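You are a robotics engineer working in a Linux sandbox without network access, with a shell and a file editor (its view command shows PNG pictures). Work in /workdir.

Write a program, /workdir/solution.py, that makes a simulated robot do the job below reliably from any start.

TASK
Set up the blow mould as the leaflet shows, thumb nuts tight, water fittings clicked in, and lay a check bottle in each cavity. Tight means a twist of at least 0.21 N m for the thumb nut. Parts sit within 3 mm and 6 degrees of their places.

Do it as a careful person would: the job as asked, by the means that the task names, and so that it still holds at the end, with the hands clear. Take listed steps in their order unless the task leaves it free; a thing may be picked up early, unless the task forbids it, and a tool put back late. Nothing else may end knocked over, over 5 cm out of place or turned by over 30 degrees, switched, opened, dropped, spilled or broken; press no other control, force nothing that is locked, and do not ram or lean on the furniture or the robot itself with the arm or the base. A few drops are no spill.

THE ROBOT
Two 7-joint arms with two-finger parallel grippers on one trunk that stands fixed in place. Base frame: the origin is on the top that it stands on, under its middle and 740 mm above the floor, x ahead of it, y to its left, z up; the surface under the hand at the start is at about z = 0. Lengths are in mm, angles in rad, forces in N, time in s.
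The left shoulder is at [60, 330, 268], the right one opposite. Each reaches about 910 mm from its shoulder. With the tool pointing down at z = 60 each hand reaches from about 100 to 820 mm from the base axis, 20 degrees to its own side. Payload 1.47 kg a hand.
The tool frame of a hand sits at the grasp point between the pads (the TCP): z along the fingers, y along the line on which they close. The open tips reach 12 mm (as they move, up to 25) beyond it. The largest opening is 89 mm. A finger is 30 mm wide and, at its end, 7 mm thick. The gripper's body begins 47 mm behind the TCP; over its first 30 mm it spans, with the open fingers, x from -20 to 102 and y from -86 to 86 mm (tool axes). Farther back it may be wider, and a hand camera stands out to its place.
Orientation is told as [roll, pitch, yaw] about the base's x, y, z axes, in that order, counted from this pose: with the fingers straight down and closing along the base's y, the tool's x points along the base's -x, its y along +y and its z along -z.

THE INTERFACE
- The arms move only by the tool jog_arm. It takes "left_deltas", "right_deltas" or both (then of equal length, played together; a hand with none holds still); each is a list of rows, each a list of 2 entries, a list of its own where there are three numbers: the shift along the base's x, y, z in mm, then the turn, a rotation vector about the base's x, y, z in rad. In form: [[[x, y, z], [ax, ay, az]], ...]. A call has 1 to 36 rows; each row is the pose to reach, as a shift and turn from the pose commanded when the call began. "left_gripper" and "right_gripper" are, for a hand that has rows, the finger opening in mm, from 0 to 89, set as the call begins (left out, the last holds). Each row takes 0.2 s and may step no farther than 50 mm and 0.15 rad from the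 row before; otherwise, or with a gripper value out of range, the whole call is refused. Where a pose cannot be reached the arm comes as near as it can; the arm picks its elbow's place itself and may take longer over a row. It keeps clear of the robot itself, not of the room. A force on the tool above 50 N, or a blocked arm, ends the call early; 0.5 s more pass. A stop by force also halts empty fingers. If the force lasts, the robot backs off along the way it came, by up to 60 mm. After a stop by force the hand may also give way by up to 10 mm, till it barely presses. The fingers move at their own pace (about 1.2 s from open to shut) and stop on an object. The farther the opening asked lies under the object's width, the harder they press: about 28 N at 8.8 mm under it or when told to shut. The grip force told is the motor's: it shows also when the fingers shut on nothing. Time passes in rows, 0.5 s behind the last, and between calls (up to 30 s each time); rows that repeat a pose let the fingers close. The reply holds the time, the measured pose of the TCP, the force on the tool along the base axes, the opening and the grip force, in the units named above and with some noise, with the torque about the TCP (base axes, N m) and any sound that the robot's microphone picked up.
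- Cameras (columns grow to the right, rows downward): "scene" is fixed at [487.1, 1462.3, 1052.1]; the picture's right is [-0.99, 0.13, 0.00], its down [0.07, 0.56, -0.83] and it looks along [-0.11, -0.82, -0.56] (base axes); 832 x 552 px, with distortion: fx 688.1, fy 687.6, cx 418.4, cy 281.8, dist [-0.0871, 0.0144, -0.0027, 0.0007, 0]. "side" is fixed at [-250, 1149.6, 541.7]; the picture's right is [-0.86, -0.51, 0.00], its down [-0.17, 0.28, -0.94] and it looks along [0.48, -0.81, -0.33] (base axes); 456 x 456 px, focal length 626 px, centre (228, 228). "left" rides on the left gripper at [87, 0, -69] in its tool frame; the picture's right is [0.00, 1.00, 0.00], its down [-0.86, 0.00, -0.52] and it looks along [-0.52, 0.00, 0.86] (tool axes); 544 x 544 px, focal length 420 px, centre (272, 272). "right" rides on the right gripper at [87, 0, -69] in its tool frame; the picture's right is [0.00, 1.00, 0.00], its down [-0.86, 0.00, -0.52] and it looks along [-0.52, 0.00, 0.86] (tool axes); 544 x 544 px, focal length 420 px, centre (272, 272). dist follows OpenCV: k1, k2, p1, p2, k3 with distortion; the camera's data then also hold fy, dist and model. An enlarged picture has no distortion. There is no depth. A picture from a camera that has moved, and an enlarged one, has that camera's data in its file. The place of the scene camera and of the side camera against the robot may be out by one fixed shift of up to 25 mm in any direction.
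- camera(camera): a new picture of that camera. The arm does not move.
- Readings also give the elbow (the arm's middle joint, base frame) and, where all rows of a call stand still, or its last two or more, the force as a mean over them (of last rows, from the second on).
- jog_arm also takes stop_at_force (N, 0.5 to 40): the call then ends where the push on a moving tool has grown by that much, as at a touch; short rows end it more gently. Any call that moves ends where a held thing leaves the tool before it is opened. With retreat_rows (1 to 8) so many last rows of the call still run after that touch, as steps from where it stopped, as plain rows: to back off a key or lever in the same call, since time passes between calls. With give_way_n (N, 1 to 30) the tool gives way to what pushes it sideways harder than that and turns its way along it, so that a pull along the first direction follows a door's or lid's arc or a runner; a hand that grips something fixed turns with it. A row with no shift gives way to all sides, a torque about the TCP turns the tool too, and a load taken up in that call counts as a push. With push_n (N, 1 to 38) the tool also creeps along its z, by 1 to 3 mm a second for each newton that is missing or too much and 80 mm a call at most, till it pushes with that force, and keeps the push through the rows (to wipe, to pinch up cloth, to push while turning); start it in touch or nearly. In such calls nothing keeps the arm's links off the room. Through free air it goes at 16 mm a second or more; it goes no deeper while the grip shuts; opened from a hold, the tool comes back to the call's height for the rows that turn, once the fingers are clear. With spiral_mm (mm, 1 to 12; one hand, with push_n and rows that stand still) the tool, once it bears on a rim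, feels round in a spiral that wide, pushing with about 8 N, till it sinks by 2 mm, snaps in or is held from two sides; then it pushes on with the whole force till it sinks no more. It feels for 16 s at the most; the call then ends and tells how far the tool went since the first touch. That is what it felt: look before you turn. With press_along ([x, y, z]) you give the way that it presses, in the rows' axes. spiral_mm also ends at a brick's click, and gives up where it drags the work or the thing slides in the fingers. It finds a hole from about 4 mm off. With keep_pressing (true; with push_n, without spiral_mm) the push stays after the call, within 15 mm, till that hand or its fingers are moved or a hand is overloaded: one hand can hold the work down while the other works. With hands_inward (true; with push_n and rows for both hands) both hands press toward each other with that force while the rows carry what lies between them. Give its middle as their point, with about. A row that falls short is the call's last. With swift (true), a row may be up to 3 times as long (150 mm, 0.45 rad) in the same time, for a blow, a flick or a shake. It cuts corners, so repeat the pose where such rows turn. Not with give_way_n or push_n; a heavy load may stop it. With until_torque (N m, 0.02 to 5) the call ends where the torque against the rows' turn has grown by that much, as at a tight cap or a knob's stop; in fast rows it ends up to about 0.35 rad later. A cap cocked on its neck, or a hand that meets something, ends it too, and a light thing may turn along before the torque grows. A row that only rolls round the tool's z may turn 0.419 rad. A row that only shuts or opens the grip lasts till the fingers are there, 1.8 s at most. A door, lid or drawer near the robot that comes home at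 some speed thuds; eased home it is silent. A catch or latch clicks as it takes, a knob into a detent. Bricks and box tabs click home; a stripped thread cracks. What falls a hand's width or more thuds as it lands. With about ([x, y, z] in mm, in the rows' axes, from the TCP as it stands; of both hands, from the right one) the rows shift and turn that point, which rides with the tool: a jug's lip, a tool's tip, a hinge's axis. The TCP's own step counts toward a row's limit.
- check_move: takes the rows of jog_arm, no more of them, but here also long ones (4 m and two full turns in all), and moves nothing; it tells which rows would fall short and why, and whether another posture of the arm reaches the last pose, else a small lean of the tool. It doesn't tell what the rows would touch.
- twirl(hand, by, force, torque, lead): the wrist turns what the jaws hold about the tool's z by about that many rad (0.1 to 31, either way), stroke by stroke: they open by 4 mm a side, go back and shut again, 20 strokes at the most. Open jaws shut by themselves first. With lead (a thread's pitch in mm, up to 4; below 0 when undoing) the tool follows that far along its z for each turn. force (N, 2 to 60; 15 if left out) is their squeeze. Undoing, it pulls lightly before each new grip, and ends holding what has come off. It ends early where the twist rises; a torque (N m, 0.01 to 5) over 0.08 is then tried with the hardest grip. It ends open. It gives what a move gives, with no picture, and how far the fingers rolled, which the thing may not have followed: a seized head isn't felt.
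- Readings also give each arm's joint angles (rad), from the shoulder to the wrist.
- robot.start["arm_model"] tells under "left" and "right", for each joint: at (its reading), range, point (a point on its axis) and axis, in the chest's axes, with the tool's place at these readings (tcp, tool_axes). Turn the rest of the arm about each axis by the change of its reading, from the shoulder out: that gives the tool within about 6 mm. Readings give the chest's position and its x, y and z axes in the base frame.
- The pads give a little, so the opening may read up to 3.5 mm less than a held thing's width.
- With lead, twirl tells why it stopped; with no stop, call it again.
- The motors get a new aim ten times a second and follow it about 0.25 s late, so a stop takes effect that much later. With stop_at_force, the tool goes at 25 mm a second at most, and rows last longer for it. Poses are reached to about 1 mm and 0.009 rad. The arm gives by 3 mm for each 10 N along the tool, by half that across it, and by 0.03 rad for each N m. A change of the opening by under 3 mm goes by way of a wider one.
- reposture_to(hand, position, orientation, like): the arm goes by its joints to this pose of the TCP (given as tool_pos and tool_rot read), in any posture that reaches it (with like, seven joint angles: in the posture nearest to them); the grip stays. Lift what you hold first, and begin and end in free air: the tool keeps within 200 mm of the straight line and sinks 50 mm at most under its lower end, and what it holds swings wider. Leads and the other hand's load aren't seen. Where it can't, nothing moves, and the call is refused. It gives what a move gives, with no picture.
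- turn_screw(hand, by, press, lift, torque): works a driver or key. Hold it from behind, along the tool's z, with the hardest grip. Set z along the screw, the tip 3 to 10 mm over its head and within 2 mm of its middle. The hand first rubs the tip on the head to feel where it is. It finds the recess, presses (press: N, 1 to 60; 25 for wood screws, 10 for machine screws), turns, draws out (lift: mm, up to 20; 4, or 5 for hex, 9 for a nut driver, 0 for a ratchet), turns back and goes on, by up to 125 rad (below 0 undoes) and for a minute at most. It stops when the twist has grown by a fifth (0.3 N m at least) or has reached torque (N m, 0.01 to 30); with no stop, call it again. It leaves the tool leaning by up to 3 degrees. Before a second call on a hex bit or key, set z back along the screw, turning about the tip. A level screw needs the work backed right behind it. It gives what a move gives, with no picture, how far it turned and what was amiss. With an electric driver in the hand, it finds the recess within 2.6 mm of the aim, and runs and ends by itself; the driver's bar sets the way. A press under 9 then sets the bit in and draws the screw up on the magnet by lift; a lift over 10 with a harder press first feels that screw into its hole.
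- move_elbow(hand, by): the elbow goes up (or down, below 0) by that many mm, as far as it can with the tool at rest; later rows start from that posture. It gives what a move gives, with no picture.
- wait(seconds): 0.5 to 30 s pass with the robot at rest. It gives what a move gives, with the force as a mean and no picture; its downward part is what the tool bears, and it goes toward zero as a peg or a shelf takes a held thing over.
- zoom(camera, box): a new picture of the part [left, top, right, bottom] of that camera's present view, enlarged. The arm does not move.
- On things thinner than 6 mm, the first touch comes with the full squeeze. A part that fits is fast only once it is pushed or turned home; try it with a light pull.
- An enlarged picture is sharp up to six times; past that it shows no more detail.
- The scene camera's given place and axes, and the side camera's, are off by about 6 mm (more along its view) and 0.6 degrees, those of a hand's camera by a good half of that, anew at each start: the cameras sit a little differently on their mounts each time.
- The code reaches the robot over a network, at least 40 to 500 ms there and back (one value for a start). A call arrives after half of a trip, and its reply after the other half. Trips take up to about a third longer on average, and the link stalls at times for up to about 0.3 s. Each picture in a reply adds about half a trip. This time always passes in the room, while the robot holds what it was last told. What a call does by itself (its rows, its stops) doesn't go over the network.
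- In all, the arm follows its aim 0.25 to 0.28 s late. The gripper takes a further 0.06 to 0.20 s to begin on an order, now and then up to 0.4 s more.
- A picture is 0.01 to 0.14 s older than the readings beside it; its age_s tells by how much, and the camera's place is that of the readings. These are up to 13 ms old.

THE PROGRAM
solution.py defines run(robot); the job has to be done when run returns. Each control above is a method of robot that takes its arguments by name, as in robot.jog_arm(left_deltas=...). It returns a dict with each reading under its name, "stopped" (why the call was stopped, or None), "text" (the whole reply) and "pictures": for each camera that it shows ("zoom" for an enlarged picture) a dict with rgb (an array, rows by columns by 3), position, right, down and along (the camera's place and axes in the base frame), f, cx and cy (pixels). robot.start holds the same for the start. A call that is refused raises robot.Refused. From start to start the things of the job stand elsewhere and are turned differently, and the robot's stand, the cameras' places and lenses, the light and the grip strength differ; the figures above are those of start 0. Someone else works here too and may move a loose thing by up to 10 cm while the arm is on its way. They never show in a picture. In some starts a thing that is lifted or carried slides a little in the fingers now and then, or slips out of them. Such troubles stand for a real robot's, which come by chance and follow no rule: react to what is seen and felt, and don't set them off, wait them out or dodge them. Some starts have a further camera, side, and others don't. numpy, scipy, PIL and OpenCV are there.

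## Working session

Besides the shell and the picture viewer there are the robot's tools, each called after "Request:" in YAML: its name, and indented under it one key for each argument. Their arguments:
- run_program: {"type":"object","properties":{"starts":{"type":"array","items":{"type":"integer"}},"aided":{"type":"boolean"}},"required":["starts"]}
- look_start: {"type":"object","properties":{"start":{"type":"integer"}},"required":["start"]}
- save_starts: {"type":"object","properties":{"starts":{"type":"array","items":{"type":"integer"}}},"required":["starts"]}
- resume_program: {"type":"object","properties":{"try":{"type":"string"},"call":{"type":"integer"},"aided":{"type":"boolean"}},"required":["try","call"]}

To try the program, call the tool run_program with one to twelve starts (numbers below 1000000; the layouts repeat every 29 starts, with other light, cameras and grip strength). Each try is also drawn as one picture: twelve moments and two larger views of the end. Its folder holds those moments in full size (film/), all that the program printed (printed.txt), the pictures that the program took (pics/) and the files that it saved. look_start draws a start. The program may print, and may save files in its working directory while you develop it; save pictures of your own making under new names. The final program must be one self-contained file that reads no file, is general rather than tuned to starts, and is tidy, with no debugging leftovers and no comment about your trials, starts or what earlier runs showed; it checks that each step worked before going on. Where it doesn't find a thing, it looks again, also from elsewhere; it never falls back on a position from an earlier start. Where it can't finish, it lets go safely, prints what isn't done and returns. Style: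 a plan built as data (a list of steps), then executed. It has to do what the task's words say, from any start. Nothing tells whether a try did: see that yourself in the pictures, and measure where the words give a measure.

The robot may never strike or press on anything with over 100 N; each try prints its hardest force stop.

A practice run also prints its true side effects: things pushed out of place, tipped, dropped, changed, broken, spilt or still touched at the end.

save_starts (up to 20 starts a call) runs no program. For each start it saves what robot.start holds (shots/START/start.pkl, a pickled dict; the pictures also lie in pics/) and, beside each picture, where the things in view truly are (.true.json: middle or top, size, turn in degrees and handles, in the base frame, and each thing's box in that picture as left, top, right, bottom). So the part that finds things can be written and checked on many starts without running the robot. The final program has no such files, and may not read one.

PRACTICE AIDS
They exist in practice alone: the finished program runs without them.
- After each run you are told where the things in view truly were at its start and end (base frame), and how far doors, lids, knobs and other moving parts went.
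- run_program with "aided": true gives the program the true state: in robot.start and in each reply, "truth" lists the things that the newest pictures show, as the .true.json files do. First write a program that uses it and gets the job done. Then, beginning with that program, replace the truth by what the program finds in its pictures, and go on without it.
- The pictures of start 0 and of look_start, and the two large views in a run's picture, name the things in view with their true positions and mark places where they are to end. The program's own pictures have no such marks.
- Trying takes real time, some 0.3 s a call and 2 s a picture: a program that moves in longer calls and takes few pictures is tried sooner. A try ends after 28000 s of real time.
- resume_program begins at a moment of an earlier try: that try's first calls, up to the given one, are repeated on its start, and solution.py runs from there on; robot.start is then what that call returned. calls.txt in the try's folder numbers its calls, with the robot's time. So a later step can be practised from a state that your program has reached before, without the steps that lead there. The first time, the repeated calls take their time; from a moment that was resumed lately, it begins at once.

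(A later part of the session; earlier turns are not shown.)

```bash
cd /workdir; cat dev/src/80_work.py dev/src/90_plan.py dev/src/95_run.py
```

```text
# ---------------------------------------------------------------- doing the steps

ATTEMPTS = 12
TOLERANCE = (2.6, 0.09)     # mm and rad, a little under what the task allows
TIGHT = 0.32                # N m, with a margin over what the task asks
THREAD_LEAD = 1.25
BOTTLE_RADIUS = 23.2


class Worker:
    """Carries out the steps of the plan."""

    def __init__(self, robot):
        self.rig = Rig(robot)
        self.room, self.eyes = self.rig.room, Eyes(self.rig)
        self.planner = Planner(self.rig, self.eyes)
        self.fitted = {}        # the part of each step that is done, by the step's name
        self.fastened = set()   # the names of the steps whose parts were felt to be fast
        self.origin = None      # where the held thing was taken from

    def carry_out(self, step):
        """Work at a step until its part is found to sit in its place."""
        for _ in range(ATTEMPTS):
            thing = self.part_for(step)
            try:
                if not self.is_done(step, thing):
                    self.advance(step, thing)
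            except Trouble as trouble:
                print(f"{step.name}: {trouble}.")
                self.recover(step, thing)
                continue
            if self.is_done(step, thing):
                thing.placed, self.fitted[step.name] = True, thing
                return
        raise Trouble(f"gave up on the {step.name}")

    def review(self, step):
        """See that a step's part has stayed in its place, and take the step up again if it has not."""
        thing = self.fitted[step.name]
        if not self.is_found_in_place(step, thing):
            thing.placed = False
            del self.fitted[step.name]
            self.recover(step, thing)
            self.carry_out(step)

    def goal(self, step, hand=None):
        """A step's place, by one arm's own measure if a hand is given."""
        return self.eyes.mould_for.get(hand, self.eyes.mould.pose) @ step.place

    def sits(self, step, thing):
        return np.less(mismatch(step.kind, thing.pose, self.goal(step, self.rig.hand)), TOLERANCE).all()

    def is_done(self, step, thing):
        return self.sits(step, thing) and (not step.fasten or step.name in self.fastened)

    def is_on_seat(self, step, thing):
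        local = inv(self.goal(step)) @ thing.pose
        return norm(local[:2, 3]) < 3.5 and local[2, 3] < step.entry + 1 and local[2, 2] > 0.96

    def part_for(self, step):
        if all(thing.placed for thing in self.room.all_of(step.kind)):
            self.eyes.search()
        loose = [thing for thing in self.room.all_of(step.kind) if not thing.placed]
        if not loose:
            raise Trouble(f"no {step.kind.name} is to be found")
        return min(loose, key=lambda thing: norm((thing.pose - self.goal(step))[:3, 3]))

    def advance(self, step, thing):
        """Bring a step's part to its place, or at least to where it is easier to take."""
        ends = shifted(self.goal(step), Z * step.drop) @ np.array(step.kind.likes)
        move = self.planner.direct(thing, ends, axial=step.kind is NUT)
        if move is None:
            self.rearrange(thing)
            return
        self.fastened.discard(step.name)
        self.take_hold(thing, move)
        if not (step.fasten and self.is_on_seat(step, thing) and self.rig.is_caught()):
            self.carry(move)
            step.bring(self, step, shifted(move.end.place, -Z * step.drop))
        if step.fasten:
            step.fasten(self, step)
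            self.fastened.add(step.name)
        self.let_go(move.end.opening)
        if not self.is_found_in_place(step, thing, from_here=True):
            raise Trouble(f"the {thing.kind.name} is not found in its place")

    def recover(self, step, thing):
        """Free the hand after some trouble, and find the step's part again."""
        if self.rig.held:
            with contextlib.suppress(Trouble):
                self.put_back()
        self.stand_down()
        if not (thing.kind is BOTTLE and not thing.rechecked and self.feel_for_bottle(step, thing)):
            self.eyes.find_again(thing)

    # ---- checking

    def is_found_in_place(self, step, thing, from_here=False):
        if thing.kind is BOTTLE:
            return self.feel_for_bottle(step, thing) and self.sits(step, thing)
        thing.pose = self.goal(step, self.rig.hand)
        views = [self.rig.view(thing.middle, thing.shape.radius + 14)] if from_here else []
        return self.eyes.measure(thing, views) > 0.55 and self.sits(step, thing)

    def feel_for_bottle(self, step, thing):
        """A bottle hardly shows in its cavity, so touch its top. Tells whether it lies there, and notes how high."""
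        rig = self.rig
        top = apply(self.goal(step), Z * 32) + Z * BOTTLE_RADIUS
        poses = np.array([frame(top + Z * (45 + tip(0)), turn(Z * yaw) @ HAND_DOWN) for yaw in circle(8)])
        rig.reach(poses, np.zeros(len(poses)))
        rig.jaws(0)
        above = rig.aim
        if rig.glide(shifted(above, -Z * 30), 4, stop_at_force=2.5):
            rig.glide(shifted(above, -Z * 51), 1, stop_at_force=2.5)
        excess = rig.tool()[2, 3] - tip(0) - top[2]
        rig.glide(above, 10)
        if -3.5 < excess < 13:
            thing.pose = shifted(self.goal(step, rig.hand), Z * excess)
        return -3.5 < excess < 13

    # ---- taking and leaving

    def take_hold(self, thing, move):
        rig, start, grip = self.rig, move.start, move.grip
        self.planner.failed.append((move.hand, start.place @ grip.pose))
        rig.travel(move.hand, start.posture, hover_over(start.place @ grip.pose, start.place, thing.kind))
        rig.jaws(start.opening)
        seen = self.eyes.sight(thing, 8)
        if seen.merit < 0.45 and not thing.rechecked:
            self.planner.failed.pop()
            raise Trouble(f"the {thing.kind.name} is not where it was")
        place = seen.pose @ inv(thing.pose) @ start.place if seen.merit > 0.45 else start.place
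        thing.pose, tool = place, place @ grip.pose @ frame(-Y * rig.cameras[rig.hand].aside)
        if rig.hand_clearance(tool[None], start.opening, [thing])[0] < -0.5 or not rig.can_glide(tool):
            raise Trouble(f"the hand does not get at the {thing.kind.name}")
        if not rig.approach(tool, way_out(tool), 16):
            raise Trouble(f"the hand met something on its way to the {thing.kind.name}")
        rig.jaws(0)
        if not -3.5 < rig.gap - grip.width < 2:
            rig.jaws(start.opening)
            raise Trouble(f"the {thing.kind.name} was not gripped squarely")
        self.planner.failed.pop()
        self.origin = start._replace(place=place)
        rig.take(thing, grip.pose)

    def carry(self, move):
        rig, end, tool = self.rig, move.end, move.end.place @ move.grip.pose
        rig.rise()
        try:
            rig.travel(move.hand, end.posture, hover_over(tool, end.place, rig.held.kind))
        except Trouble:
            self.planner.failed += [(move.hand, tool)] if rig.held else []
            raise

    def set_down(self, stop):
        tool = shifted(stop.place, -Z) @ self.rig.grasp
        self.rig.approach(tool, way_out(tool), 10, force=2.5)
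        self.let_go(stop.opening)

    def let_go(self, opening):
        self.rig.held = None
        self.rig.jaws(opening)
        self.rig.rise()

    def rearrange(self, thing):
        """Set a thing down where and how it is easier to take."""
        move = self.planner.by_way_of_bench(thing)
        self.take_hold(thing, move)
        self.carry(move)
        self.eyes.check_grasp()
        self.set_down(move.end)
        self.eyes.find_again(thing)

    def put_back(self):
        """Return what the hand holds to where it was taken from."""
        rig, origin = self.rig, self.origin
        rig.rise()
        rig.travel(rig.hand, origin.posture, hover_over(origin.place @ rig.grasp, origin.place, rig.held.kind))
        self.set_down(origin)

    def stand_down(self):
        """Lower what the hand still holds until it bears, let go of it and draw the hand clear."""
        rig = self.rig
        rig.held = None
        with contextlib.suppress(Trouble):
            if rig.is_gripping:
                rig.glide(rig.tool())
                rig.glide(shifted(rig.aim, -Z * rig.aim[2, 3]), 4, stop_at_force=3)
                rig.jaws(rig.gap + 10)
            rig.rise()

    # ---- bringing a part onto its seat

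    def insert(self, step, place, leads=(), depth=0.0, force=4.0):
        """Lower the held part by way of some offsets to depth mm above its place, feeling for the seat at need."""
        rig, thing, hover, first_grasp = self.rig, self.rig.held, self.rig.aim, self.rig.grasp
        for _ in range(3):
            rig.grasp = first_grasp
            self.eyes.check_grasp()
            seat = self.eyes.mould_error(apply(place, thing.shape.middle)) @ place
            lowest = shifted(seat, Z * max(depth, step.drop)) @ rig.grasp
            if rig.hand_clearance(lowest[None], rig.gap, [thing])[0] < -1:
                raise Trouble(f"the {thing.kind.name} has slid too far in the fingers")
            way = [shifted(seat, offset) @ rig.grasp for offset in leads or [Z * (step.entry + 3)]]
            if all(rig.glide(tool, 4, stop_at_force=force) for tool in way):
                rig.trim()
                if self.lower_to(seat[2, 3] + depth, force) < 1.5:
                    return
                rig.feel_round()
                if self.lower_to(seat[2, 3] + depth, force) < 2.2:
                    return
            rig.glide(shifted(rig.aim, Z * (hover[2, 3] - rig.aim[2, 3])), 8)
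        raise Trouble(f"the {thing.kind.name} does not go in")

    def lower_to(self, height, force):
        """Lower the held part to a height, or until it bears. Gives how far above that height it is then."""
        rig = self.rig
        rig.glide(shifted(rig.aim, Z * (height - 0.7 - rig.held.pose[2, 3])), 1.5, stop_at_force=force)
        return rig.held.pose[2, 3] - height

    def push_to_end(self, step, place):
        """Lower an insert a little short of its end of the pocket, and slide it up to that end."""
        rig, outward = self.rig, self.eyes.mould.pose[:3, 0] * np.sign(step.place[0, 3])
        self.insert(step, shifted(place, -4 * outward), depth=2.5)
        short = (place - rig.held.pose)[:3, 3] @ outward
        rig.glide(shifted(rig.aim, (short + 1.5) * outward), 1, stop_at_force=7)
        self.lower_to(place[2, 3], 5)

    def lay_on_stud(self, step, place):
        """Bring a bar down beside the inserts' blocks, and in over its stud."""
        aside, over_stud = 3 * self.eyes.mould.pose[:3, 0] * np.sign(step.place[0, 3]), STUD_TOP - MOULD_TOP + 2
        self.insert(step, place, [Z * (step.entry + 5) + aside, Z * over_stud + aside, Z * over_stud], depth=1)

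    def start_thread(self, step, place):
        """Set a nut on its stud, and turn it under a light push until it holds."""
        rig, nut = self.rig, self.rig.held
        for _ in range(2):
            self.insert(step, place, depth=7.4, force=3)
            if rig.roll_room() < 2.7:
                rig.roll(rig.roll_room() - 2.7, nut.middle)
            for _ in range(5):
                if rig.lean(-0.8 * Z)[2] > 3:
                    break
            rig.roll(2.5, nut.middle)
            if rig.is_caught():
                return
            rig.rise()
        raise Trouble("the thumb nut does not take the thread")

    def set_in_port(self, step, place):
        self.insert(step, place, depth=6)

    def lay_in_cavity(self, step, place):
        """Bring a bottle's bottom up to the base insert while its mouth is still above the neck's lip, and lower it."""
        rig, along = self.rig, self.eyes.mould.pose[:3, 0]
        self.insert(step, shifted(place, 3 * along), depth=16, force=2.5)
        rig.glide(shifted(rig.aim, -8 * along), 0.8, stop_at_force=2.5)
        rig.glide(shifted(rig.tool(), 1.3 * along))
        self.lower_to(place[2, 3] + step.drop - 1.3, 2.5)

    # ---- making a part fast

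    def tighten(self, step):
        """Take a centred grip on a nut that is on its thread, and turn it until it is tight."""
        rig, nut = self.rig, self.rig.held
        rig.held = None
        rig.jaws(rig.gap + 9)
        axis = self.goal(step, rig.hand)[:3, 3] * (1, 1, 0)
        upright = turned(rig.aim, swing(rig.aim[:3, 2], -Z), axis)[:3, :3]
        rig.glide(frame(axis + Z * (nut.pose[2, 3] + 5 + tip(nut.kind.holds[0].width)), upright), 2, stop_at_force=5)
        for _ in range(6):
            stop = rig.command("twirl", None, hand=rig.hand, by=20, lead=THREAD_LEAD, torque=TIGHT)["stopped"]
            if stop and "torque asked for" in stop:
                return
            if stop:
                break
        raise Trouble(f"the thumb nut does not get tight ({stop})")

    def click_in(self, step):
        """Press a fitting home, giving way sideways, and try it with a light pull."""
        rig, force = self.rig, np.zeros(3)
        for _ in range(14):
            force = rig.lean(0.2 * force * (1, 1, 0) - 1.5 * Z)
            if force[2] > (10 if rig.has_snapped else 25):
                break
        if not rig.is_caught():
            raise Trouble(f"the {step.kind.name} does not click in")
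# ---------------------------------------------------------------- the plan

# place: the part's pose in the mould's frame. entry: how far above it the part meets its seat's rim.
# bring, fasten: how it gets there and how it is made fast. drop: how far above its place it may be let go.
Step = namedtuple("Step", "name kind place entry bring fasten drop", defaults=[Worker.insert, None, 0])
BLUE_SIDE, RED_SIDE = SIDES
SIDE_NAMES = {BLUE_SIDE: "on the blue side", RED_SIDE: "on the red side"}
STUD_NAMES = {1: "on the far stud", -1: "on the near stud"}


def in_pocket(kind, x, side, **how):
    return Step(f"{kind.name} {SIDE_NAMES[side]}", kind, frame((x, side * POCKET_Y, POCKET_FLOOR)), **how)


def on_stud(kind, end, height, **how):
    return Step(f"{kind.name} {STUD_NAMES[end]}", kind, frame((end * STUD_X, 0, MOULD_TOP + height)), **how)


def in_hole(kind, x, side, spigot, **how):
    return Step(f"{kind.name} {SIDE_NAMES[side]}", kind, frame((x, side * HOLE_Y, MOULD_TOP - spigot)), spigot, **how)


def in_cavity(kind, x, side, **how):
    place = frame((x, side * POCKET_Y, POCKET_FLOOR + INSERT_HEIGHT - 0.7), turn(Y * np.pi / 2))
    return Step(f"{kind.name} {SIDE_NAMES[side]}", kind, place, **how)


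PLAN = [
    *(in_pocket(BASE, -49.25, side, entry=15.4, bring=Worker.push_to_end) for side in SIDES),
    *(in_pocket(NECK, 44.75, side, entry=15.4, bring=Worker.push_to_end) for side in SIDES),
    *(in_pocket(BODY, -4.5, side, entry=INSERT_HEIGHT) for side in SIDES),
    *(on_stud(BAR, end, 4.1, entry=22.5, bring=Worker.lay_on_stud, drop=3) for end in SIDES),
    *(on_stud(NUT, end, 8.1, entry=10.1, bring=Worker.start_thread, fasten=Worker.tighten) for end in SIDES),
    in_hole(BLUE, PORT_X, BLUE_SIDE, 11, bring=Worker.set_in_port, fasten=Worker.click_in),
    in_hole(RED, PORT_X, RED_SIDE, 11, bring=Worker.set_in_port, fasten=Worker.click_in),
    *(in_hole(BUSH, -side * GUIDE_X, side, 12.9) for side in SIDES),
    *(in_hole(PIN, side * GUIDE_X, side, 12.8) for side in SIDES),
    *(in_cavity(BOTTLE, -37.2, side, entry=24, bring=Worker.lay_in_cavity, drop=6.7) for side in SIDES),
]
UNCLAMPED = [step for step in PLAN if step.kind in (BLUE, RED, BUSH, PIN, BOTTLE)]
def run(robot):
    worker = Worker(robot)
    try:
        worker.eyes.survey()
        for step in PLAN:
            worker.carry_out(step)
        for step in UNCLAMPED:
            worker.review(step)
    except Trouble as trouble:
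        print(f"Stopped: {trouble}.")
    finally:
        worker.stand_down()
        for step in PLAN:
            if step.name not in worker.fitted:
                print(f"Not done: {step.name}.")
```

```bash
cd /workdir; cat dev/src/50_rig.py dev/src/70_grasp.py
```

```text
# ---------------------------------------------------------------- the room and the robot in it

WALL = 770.0
CRUISE = 75.0       # on its way the hand stays above this height, and so above any loose part


def way_out(tools):
    """The direction, in the plane of the pads, that leads up and away from the arms' columns."""
    way, closing = Z + off_columns(tools, 170), tools[..., :3, 1]
    return unit(way - (way * closing).sum(-1, keepdims=True) * closing)


class Room:
    """The bench and the things on it, as far as they are known."""

    def __init__(self, arms):
        self.things = [Thing(ARM_COLUMN, frame(arm.base)) for arm in arms] + [Thing(POLE, frame())]

    def all_of(self, *kinds):
        return [thing for thing in self.things if thing.kind in kinds]

    def besides(self, *some):
        return [thing for thing in self.things if thing not in some]

    def distance(self, points, ignore=(), reach=20.0, bench=True):
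        """How far each point is from the nearest thing, up to reach."""
        flat = points.reshape(-1, 3)
        x, y, z = columns = flat.T.copy()
        d = np.minimum(np.minimum(z if bench else reach, WALL - x), reach)
        least, most = columns.min(1, initial=np.inf), columns.max(1, initial=-np.inf)
        for thing in self.besides(*ignore):
            corners, margin = apply(thing.pose, thing.shape.corners), reach + thing.kind.berth
            low, high = corners.min(0) - margin, corners.max(0) + margin
            if (least < high).all() and (most > low).all():
                near = np.flatnonzero((z < high[2]) & (y > low[1]) & (y < high[1]) & (x > low[0]) & (x < high[0]))
                to_thing = thing.shape.bulk_distance(apply(inv(thing.pose), flat[near]))
                d[near] = np.minimum(d[near], to_thing - thing.kind.berth)
        return d.reshape(points.shape[:-1])

    def lift_to_stand(self, thing):
        """How far a level thing must be raised to stand on what is under it; 0 if nothing is near."""
        skin = apply(thing.pose, thing.shape.skin)
        foot, lifts = skin[skin[:, 2] < skin[:, 2].min() + 0.3], steps(-3, 3, 0.1)
        foot = 0.8 * foot + 0.2 * foot.mean(0)
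        ignore = [thing, *(other for other in self.things if other.kind.berth)]
        sunk = self.distance(foot + lifts[:, None, None] * Z, ignore).min(1) < -0.05
        return lifts[sunk.argmin()] if sunk[0] and not sunk[-1] else 0.0

    def touch(self, thing):
        """The gap between a thing and the rest, below zero where they overlap."""
        skin = apply(thing.pose, thing.shape.skin)
        near = [other for other in self.besides(thing)
                if norm(other.middle - thing.middle) < other.shape.radius + thing.shape.radius + 10]
        return min([skin[:, 2].min()] + [o.shape.distance(apply(inv(o.pose), skin)).min() for o in near])


class Rig:
    """The robot. One hand works at a time while the other is parked."""

    def __init__(self, robot):
        self.robot, self.reading = robot, robot.start
        self.arms = {hand: Arm(robot.start, hand) for hand in HANDS}
        self.aims = {hand: self.tool(hand) for hand in HANDS}
        self.cameras = {hand: Camera(inv(self.tool(hand)) @ given_pose(robot.start["pictures"][hand]), np.eye(4))
                        for hand in HANDS}
        self.room = Room(self.arms.values())
        self.parking = {hand: self.arms[hand].mirror * (-0.7 * side, -0.2, 2.1 * side, 1.4, 0, 1.6, 0)
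                        for hand, side in zip(HANDS, SIDES)}
        self.parked, self.hand = set(), HANDS[0]
        self.held, self.grasp, self.held_gap, self.has_snapped = None, None, 0.0, False

    # ---- readings

    def tool(self, hand=None):
        hand = hand or self.hand
        axes = Rotation.from_euler("xyz", self.reading[f"{hand}_tool_rot"]).as_matrix() @ HAND_DOWN
        return frame(self.reading[f"{hand}_tool_pos"], axes)

    def joints(self, hand=None):
        return np.array(self.reading[f"{hand or self.hand}_joint angles"])

    @property
    def gap(self):
        return self.reading[f"{self.hand}_finger_gap"]

    @property
    def is_gripping(self):
        return self.gap > 3 and self.reading[f"{self.hand}_finger_force"] > 8

    @property
    def aim(self):
        return self.aims[self.hand]

    # ---- single calls

    def command(self, name, aim, **arguments):
        """Make a call that should leave the working hand at aim."""
        try:
            self.reading = getattr(self.robot, name)(**arguments)
        except self.robot.Refused as refusal:
            raise Trouble(f"{name} was refused: {refusal}") from refusal
        fell_short = self.reading["stopped"] or "out of reach" in self.reading["text"]
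        self.aims[self.hand] = self.tool() if fell_short or aim is None else aim
        self.has_snapped |= "snap" in self.reading["text"]
        if self.held:
            self.held.pose = self.tool() @ inv(self.grasp)
            if self.gap < self.held_gap - 4:
                thing, self.held = self.held, None
                raise Trouble(f"the {thing.kind.name} slipped out of the fingers")
        return self.reading

    def rows(self, poses):
        return {f"{self.hand}_deltas": [[(pose - self.aim)[:3, 3].tolist(),
                                         rotvec(pose[:3, :3] @ self.aim[:3, :3].T).tolist()] for pose in poses]}

    def line_to(self, pose, pace):
        shift, spin = (pose - self.aim)[:3, 3], rotvec(pose[:3, :3] @ self.aim[:3, :3].T)
        count = int(np.clip(np.ceil(max(norm(shift) / pace, norm(spin) / 0.12)), 1, 36))
        return [between(self.aim, pose, k / count) for k in range(1, count + 1)]

    def jog(self, poses, **options):
        return self.command("jog_arm", poses[-1], **self.rows(poses), **options)

    def glide(self, pose, pace=25.0, **options):
        """Move in a straight line by pace mm a row. Tells whether the move ran to its end."""
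        start, way = self.aim, (pose - self.aim)[:3, 3]
        reply = self.jog(self.line_to(pose, pace), **options)
        if "on the row's line" in reply["text"]:
            self.aims[self.hand] = between(start, pose, (self.tool() - start)[:3, 3] @ way / (way @ way + 1e-9))
        return not reply["stopped"] and "out of reach" not in reply["text"]

    def can_glide(self, pose):
        return "fall short" not in self.robot.check_move(**self.rows(self.line_to(pose, 25)))["text"]

    def lean(self, shift):
        """Shift the aim a little, and give the force on the tool once it stands."""
        return np.array(self.jog([shifted(self.aim, shift)] * 4)[f"{self.hand}_mean force"])

    def roll(self, by, about):
        """Turn the hand, clockwise from above, about the vertical through a point."""
        self.jog([turned(self.aim, -Z * t, about) for t in np.sign(by) * steps(0, abs(by), 0.14)])

    def roll_room(self):
        """How far the wrist can turn clockwise."""
        arm = self.arms[self.hand]
        return arm.limits[6, 1] - self.joints()[6] * (arm.axes[6] @ arm.tool[:3, 2])

    def feel_round(self):
        """Search in a spiral for the way down, and leave the tool bearing no load."""
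        reply = self.command("jog_arm", None, **self.rows([self.aim] * 2), push_n=9, spiral_mm=3.5,
                             press_along=[0, 0, -1])
        for _ in range(0 if reply["stopped"] else 10):
            if self.lean(Z)[2] < 1:
                break
        self.aims[self.hand] = self.tool()

    def jaws(self, gap):
        self.jog([self.aim], **{f"{self.hand}_gripper": float(np.clip(gap, 0, WIDEST))})

    def take(self, thing, grip):
        """Note that the jaws have shut on a thing, and so have centred and squared it."""
        slide = (inv(thing.pose @ grip) @ self.tool())[:3, 3] * (1, 0, 1) - Y * self.cameras[self.hand].aside
        self.held, self.grasp, self.held_gap, self.has_snapped = thing, grip @ frame(slide), self.gap, False

    def view(self, point=None, half=None):
        """A picture from the working hand, enlarged to half mm around a point if one is given."""
        camera = self.cameras[self.hand]
        if point is None:
            picture = self.robot.camera(camera=self.hand)["pictures"][self.hand]
        else:
            p = apply(inv(self.tool() @ camera.mount @ camera.correction), point)
            size = int(np.clip(2 * FOCAL * half / p[2], PIXELS / 6, PIXELS))
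            corner = np.clip(PIXELS / 2 + FOCAL * p[:2] / p[2] - size / 2, 0, PIXELS - size).astype(int)
            picture = self.robot.zoom(camera=self.hand, box=[*corner.tolist(), *(corner + size).tolist()])
            picture = picture["pictures"]["zoom"]
        balls = [ball for hand, arm in self.arms.items()
                 for ball, joint in zip(zip(arm.balls(self.joints(hand)), arm.ball_radii), arm.ball_joints)
                 if joint < 4 or hand != self.hand]
        return View(picture, camera, fingers(round(self.gap)), balls)

    # ---- short moves

    def approach(self, pose, way, last, force=4.0):
        """Come to a pose against a direction, carefully over the last mm. Tells whether nothing was in the way."""
        if not self.glide(shifted(pose, way * last), 5, stop_at_force=force):
            return False
        offset = self.trim()
        self.glide(shifted(pose, offset), 2.5, stop_at_force=force)
        return norm((self.tool() - pose)[:3, 3]) < 2.5

    def trim(self):
        """Aim off by part of the error with which the tool stands. Gives that offset."""
        offset = 0.6 * (self.aim - self.tool())[:3, 3]
        if norm(offset) < 0.3:
            return 0 * offset
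        self.glide(shifted(self.aim, offset))
        return offset

    def rise(self):
        """Draw the hand, with what it holds, up to where it can travel."""
        for _ in range(4):
            lowest, way = apply(self.tool(), self.load())[:, 2].min(), way_out(self.aim)
            if lowest > CRUISE - 3:
                return
            if not self.glide(shifted(self.aim, way * (CRUISE - lowest) / way[2]), 5, stop_at_force=15):
                break
        raise Trouble("the hand does not come up freely")

    def is_caught(self):
        """Whether the held thing withstands a light pull."""
        self.glide(self.tool())
        caught = any(self.lean(0.9 * Z)[2] < -4.2 for _ in range(7))
        self.glide(self.tool())
        return caught

    # ---- clearances

    def arm_clearance(self, hand, q):
        """The room that the links have, for a stack of postures, with the other arm parked."""
        arm, other = self.arms[hand], HANDS[hand == "left"]
        balls, outer = arm.balls(q), (arm.ball_joints >= 3) & (arm.ball_joints <= 5)
        to_room = self.room.distance(balls[:, outer], reach=75) - arm.ball_radii[outer]
        parked = self.arms[other].balls(self.parking[other])
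        to_other = norm(balls[:, :, None] - parked, axis=-1) - arm.ball_radii[:, None] - arm.ball_radii
        return np.minimum.reduce([arm.own_clearance(balls), to_room.min(1) - 5, to_other.min((1, 2)) - 15])

    def hand_clearance(self, poses, gap, ignore=(), reach=20.0):
        """The room that the hand has, for a stack of poses."""
        to_fingers = self.room.distance(apply(poses, fingers(round(gap)).shape.skin), ignore, reach)
        to_palm = self.room.distance(apply(poses, PALM.skin), ignore, reach + 3) - 3
        return np.minimum.reduce([to_fingers.min(1), to_palm.min(1), column_clearance(poses, gap)])

    def postures(self, hand, *stations):
        """For each run through the stations (stacks of poses): the posture at the first, and a cost of the run."""
        arm, count = self.arms[hand], len(stations[0])
        best, costs = np.zeros((count, 7)), np.full(count, np.inf)
        for swivel in SWIVELS:
            wanted = np.flatnonzero(costs > abs(swivel))
            q, first = arm.seeds(stations[0][wanted], swivel), None
            cost = np.full(len(wanted), abs(swivel))
            for poses in stations:
                last, (q, usable) = q, arm.solve(poses[wanted], q)
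                usable &= first is None or abs(q - last).max(1) < 1.0
                room = np.full(len(q), -np.inf)
                room[usable] = self.arm_clearance(hand, q[usable])
                to_stop = np.minimum(q - arm.limits[:, 0], arm.limits[:, 1] - q).min(1)
                cost += np.where(room < 2, np.inf, np.maximum(0, 1 - room / 25))
                cost += 2 * np.maximum(0, 0.3 - to_stop) + np.maximum(0, 1.0 - q[:, 3])
                first = q if first is None else first
            better = cost < costs[wanted]
            best[wanted[better]], costs[wanted[better]] = first[better], cost[better]
        return best, costs

    # ---- travelling

    def load(self):
        """Points of the working hand and of what it holds, in the tool's frame."""
        points = [fingers(round(self.gap)).shape.skin[::3], PALM.skin]
        if self.held:
            points.append(apply(inv(self.grasp), self.held.shape.skin))
        return np.vstack(points)

    def leeway(self, q):
        tools = self.arms[self.hand].pose(q)
        points = apply(tools, self.load())
        return np.minimum.reduce([self.room.distance(points, [self.held], 25).min(1),
                                  points[..., 2].min(1) - CRUISE + 15,
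                                  column_clearance(tools, self.gap) - 4, self.arm_clearance(self.hand, q) + 5])

    def escapes(self, q):
        """A posture, and others like it with the tool drawn up, or up and out."""
        arm = self.arms[self.hand]
        tool = arm.pose(q)
        shifts = [lift * way for lift in (25, 60, 110, 180, 260) for way in (Z, Z + X, Z + off_columns(tool, 260))]
        raised, usable = arm.solve(np.array([shifted(tool, shift) for shift in shifts]), np.tile(q, (len(shifts), 1)))
        return list(dict.fromkeys(map(tuple, [q, *raised[usable & (abs(raised - q) < 1.5).all(1)]])))

    def route(self, goal):
        """Postures from here to the goal, by as short a way as will do, between which the joints may move evenly."""
        @functools.cache
        def leeway(a, b):
            return self.leeway(joint_line(a, b, 0.06)).min()

        outs, ins = self.escapes(self.joints()), self.escapes(goal)
        middle = (self.joints() + goal) / 2
        detours = [(), *([(middle[0], -0.2, middle[2], elbow, 0, elbow - 0.2, middle[6])] for elbow in (1.7, 2.2))]
        ways = [list(dict.fromkeys([outs[0], a, *detour, b, ins[0]])) for a in outs for b in ins for detour in detours]
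        ways.sort(key=lambda way: (0.2 + norm(np.diff(way, axis=0), axis=1)).sum())
        at_ends = self.leeway(np.array([outs[0], ins[0]])).min()
        for needed, way in itertools.product((15, 7), ways):
            legs = list(zip(way, way[1:]))
            if all(leeway(a, b) > min(needed, at_ends - 2) for a, b in legs[-1:] + legs):
                return [q for a, b in legs for q in joint_line(a, b, [1.1] * 6 + [7])[1:]]
        raise Trouble("the arm finds no clear way")

    def reach(self, poses, costs, hands=HANDS):
        """Bring a hand to the best of some poses that it can get to."""
        options = []
        for hand in hands:
            postures, strain = self.postures(hand, poses)
            total = costs + 0.5 * strain + 0.08 * abs(postures - self.joints(hand)).max(1) + 0.5 * (hand != self.hand)
            options += [(total[i], hand, postures[i], poses[i]) for i in np.flatnonzero(np.isfinite(total))]
        for _, hand, posture, pose in sorted(options, key=lambda option: option[0])[:6]:
            with contextlib.suppress(Trouble):
                return self.travel(hand, posture, pose)
        raise Trouble("no hand gets there")

    def travel(self, hand, goal, pose):
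        """Bring a hand to a posture, with its tool at a pose, after parking the other."""
        other = HANDS[hand == "left"]
        if other not in self.parked:
            self.hand = other
            self.follow(self.route(self.parking[other]))
            self.parked.add(other)
        self.hand = hand
        self.parked.discard(hand)
        self.follow(self.route(goal), pose)

    def follow(self, route, last_pose=None):
        for q in route:
            pose = last_pose if q is route[-1] and last_pose is not None else self.arms[self.hand].pose(q)
            angles = Rotation.from_matrix(pose[:3, :3] @ HAND_DOWN).as_euler("xyz")
            reply = self.command("reposture_to", pose, hand=self.hand, position=pose[:3, 3].tolist(),
                                 orientation=angles.tolist(), like=q.tolist())
            if reply["stopped"]:
                raise Trouble(f"the arm was stopped on its way: {reply['stopped']}")
# ---------------------------------------------------------------- planning how to move a thing

DEPTHS = (4, 5.5, 7, 9, 11, 14, 17, 20, 24, 29)     # how far the finger tips reach onto a thing
OFFSETS = (0, 5, -5, 9, -9, 12, -12)                # how far the pads stand aside
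STEEPEST = 1.62                                     # how far the hand may tilt
LEAST_ROOM = 0.5

Grip = namedtuple("Grip", "cost pose width")                # the tool's pose in the thing's frame
Stop = namedtuple("Stop", "cost place opening posture")     # the thing's pose at one end of a move
Move = namedtuple("Move", "cost hand grip start end")


@functools.cache
def grips(kind, phase):
    """The ways to hold a kind, in steps of the hand's pitch that begin at a share (phase) of one step.

    The cost grows as the hold gets shorter, shallower or more lopsided.
    """
    found = []
    for hold, pitch in itertools.product(kind.holds, (np.arange(24) + phase) * np.pi / 12):
        z = turn(hold.axis * pitch) @ -Z
        axes = np.column_stack([np.cross(hold.axis, z), hold.axis, z])
        patch, middle = hold.patch @ axes, kind.shape.middle @ axes
        for depth, offset in itertools.product(DEPTHS, OFFSETS):
            front = patch[:, 2].min() + depth
            reached = patch[(patch[:, 2] < front - 0.5) & (patch[:, 2] > front - PAD_LENGTH)]
            origin = np.array([reached[:, 0].mean() + offset, 0, front - tip(hold.width)])
            touched = reached[abs(reached[:, 0] - origin[0]) < PAD_HALF_WIDTH - 2]
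            if len(touched) > 5:
                centre = touched.mean(0)
                cost = 3 / norm(touched.std(0)) + 3 / (front - centre[2]) + 0.02 * norm(centre - middle)
                found.append(Grip(cost + 0.04 * abs(offset), frame(axes @ origin, axes), hold.width))
    return found


def fits_in_hand(kind, grip):
    skin = apply(inv(grip.pose), kind.shape.skin)
    return fingers(round(grip.width)).shape.bulk_distance(skin).min() > -0.7 and PALM.bulk_distance(skin).min() > 4


def is_axial(grip):
    return grip.pose[2, 2] < -0.999 and norm(grip.pose[:2, 3]) < 0.1


def hover_over(tools, places, kind):
    """The tool poses, on the way out, at which the hand and what it holds are high enough to travel."""
    hand = np.vstack([fingers(20).shape.corners, PALM.corners])
    lowest = np.minimum(apply(tools, hand)[..., 2].min(-1), apply(places, kind.shape.corners)[..., 2].min(-1))
    way = way_out(tools)
    return shifted(tools, way * (np.maximum(CRUISE - lowest, 25) / way[..., 2])[..., None])


def tilt_cost(tools):
    tilt = np.arccos(np.clip(-tools[..., 2, 2], -1, 1))
    return np.where((tilt < STEEPEST) & (abs(tools[..., 2, 1]) < 0.8), 1.1 * tilt + abs(tools[..., 2, 1]), np.inf)


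def squared(thing):
    """A thing's pose, with a round one turned about its axis so that its y axis is level."""
    if not thing.kind.is_round:
        return thing.pose
    z = thing.pose[:3, 2]
    y = unit(np.cross(z, X) if abs(z[2]) > 0.997 else np.cross(Z, z))
    return frame(thing.pose[:3, 3], np.column_stack([np.cross(y, z), y, z]))


class Planner:
    """Chooses the hand, the grip and the postures with which a thing goes from one place to another."""

    def __init__(self, rig, eyes):
        self.rig, self.room, self.eyes = rig, rig.room, eyes
        self.failed = []        # the hands and tool poses that did not work

    def elbow_room(self, thing, grip, places, spares):
        """For each place: a cost for how tight it is for the hand, and the best opening of the jaws."""
        tools = places @ grip.pose
        costs, openings = tilt_cost(tools), np.zeros(len(tools))
        left = np.flatnonzero(np.isfinite(costs) & (apply(tools, PALM.corners)[..., 2].min(1) > 4))
        shut = self.rig.hand_clearance(tools[left], grip.width, [thing], 7) if len(left) else np.zeros(0)
        left, shut, room = left[shut > LEAST_ROOM], shut[shut > LEAST_ROOM], np.zeros(len(tools))
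        for spare in spares if len(left) else ():
            way = np.array([shifted(tools[left], way_out(tools[left]) * d) for d in (0, 14, 35, 70)])
            clear = self.rig.hand_clearance(way.reshape(-1, 4, 4), grip.width + 2 * spare, [thing], 7)
            clear = np.minimum(clear.reshape(len(way), -1).min(0), np.minimum(shut, spare))
            better = clear > room[left]
            room[left[better]], openings[left[better]] = clear[better], grip.width + 2 * spare
        return np.where(room > LEAST_ROOM, costs + np.maximum(0, 6 - room) ** 2 / 16, np.inf), openings

    def best_stop(self, hand, thing, grip, places, costs, openings):
        usable = np.flatnonzero(np.isfinite(costs))
        tools = places[usable] @ grip.pose
        postures, strain = self.rig.postures(hand, hover_over(tools, places[usable], thing.kind), tools)
        total = costs[usable] + strain + 0.08 * abs(postures - self.rig.joints(hand)).max(1)
        for other_hand, tool in self.failed:
            alike = norm(rotvec(tools[:, :3, :3] @ tool[:3, :3].T), axis=1) < 0.35
            total += 2.5 * (other_hand == hand) * (alike & (norm(tools[:, :3, 3] - tool[:3, 3], axis=1) < 20))
        i = total.argmin()
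        return Stop(total[i], places[usable[i]], openings[usable[i]], postures[i])

    def roomy_grips(self, thing, starts, ends, axial, phase):
        """The grips, good ones first, for which the hand has room at both ends of a move."""
        choice = [grip for grip in grips(thing.kind, phase) if is_axial(grip) or not axial]
        poses = np.array([grip.pose for grip in choice])[:, None]
        bounds = [grip.cost for grip in choice] + tilt_cost(starts @ poses).min(1) + tilt_cost(ends @ poses).min(1)
        for grip in (choice[i] for i in bounds.argsort() if np.isfinite(bounds[i])):
            at_start = self.elbow_room(thing, grip, starts, (7, 4.5, 3))
            if np.isfinite(at_start[0].min()) and fits_in_hand(thing.kind, grip):
                at_end = self.elbow_room(thing, grip, ends, (5, 3))
                if np.isfinite(at_end[0].min()):
                    yield grip.cost + at_start[0].min() + at_end[0].min(), grip, at_start, at_end

    def direct(self, thing, ends, axial=False, phase=0.0):
        """The best move that takes a thing to one of some poses, if there is one."""
        starts, moves = squared(thing) @ np.array(thing.kind.likes), []
        options = self.roomy_grips(thing, starts, ends, axial, phase)
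        for round_ in range(8):
            batch = sorted(itertools.islice(options, 24), key=lambda option: option[0])
            for cost, grip, at_start, at_end in batch:
                if moves and cost > min(moves)[0] - 0.5:
                    break
                for hand in HANDS:
                    start = self.best_stop(hand, thing, grip, starts, *at_start)
                    end = np.isfinite(start.cost) and self.best_stop(hand, thing, grip, ends, *at_end)
                    if end and np.isfinite(end.cost):
                        total = grip.cost + start.cost + end.cost + 0.3 * (hand != self.rig.hand)
                        moves.append(Move(total + 1e-9 * len(moves), hand, grip, start, end))
            if not batch or (moves and min(moves).cost < 5 + round_):
                break
        return min(moves, default=None)

    def free_spots(self, thing):
        """A few spots on the bench that have much room around them and suit both arms."""
        low, high = self.eyes.bench
        spots = grid(steps(140, 520, 20), steps(low[1] + 120, high[1] - 120, 20), [10])
        room = self.room.distance(spots, [thing], thing.shape.radius + 90, bench=False) - thing.shape.radius
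        reaches = np.array([norm(spots - arm.base, axis=1) for arm in self.rig.arms.values()])
        merits = room - 0.15 * abs(reaches.min(0) - 390) - 0.1 * np.maximum(0, reaches.max(0) - 680)
        merits -= 0.04 * norm(spots - thing.middle, axis=1) + 1000 * (room < 12)
        for _ in range(3):
            best = spots[merits.argmax()]
            merits[norm(spots - best, axis=1) < 150] = -np.inf
            yield best * (1, 1, 0)

    def resting_places(self, thing):
        """For each way to rest that is no worse than the present one, and each free spot: the poses there."""
        kind = thing.kind
        tilt = angle(thing.pose[:3, :3] @ kind.rests[0], Z)
        ledges = apply(self.eyes.mould.pose, grid([75, -55], [125, -125], [MOULD_TOP]))
        for up in kind.rests:
            gain, is_usual = tilt - angle(up, kind.rests[0]), up is kind.rests[0]
            rolls = kind.likes[::12] if kind.is_round and abs(up[2]) < 1 else kind.likes[:1]
            poses = np.array([frame(axes=turn(Z * yaw) @ turn(swing(up, Z))) @ roll
                              for yaw in circle(12) + np.pi / 12 for roll in rolls])
            centred = -apply(poses, kind.shape.middle[None])[:, 0] * (1, 1, 0)
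            poses = shifted(poses, centred - np.outer(apply(poses, kind.shape.corners)[..., 2].min(1), Z))
            if is_usual or gain > -0.4:
                yield from (shifted(poses, spot) for spot in self.free_spots(thing))
            if not is_usual and gain > 1:     # the mould's edge leaves room for a hand that lies level
                yield from (shifted(poses, spot) for spot in ledges)

    def by_way_of_bench(self, thing):
        """A move that sets a thing down where and how it is easier to take."""
        for phase, places in itertools.product((0.0, 0.5, 0.25, 0.75), self.resting_places(thing)):
            move = self.direct(thing, places, phase=phase)
            if move:
                return move
        raise Trouble(f"no hand gets hold of the {thing.kind.name}")
```

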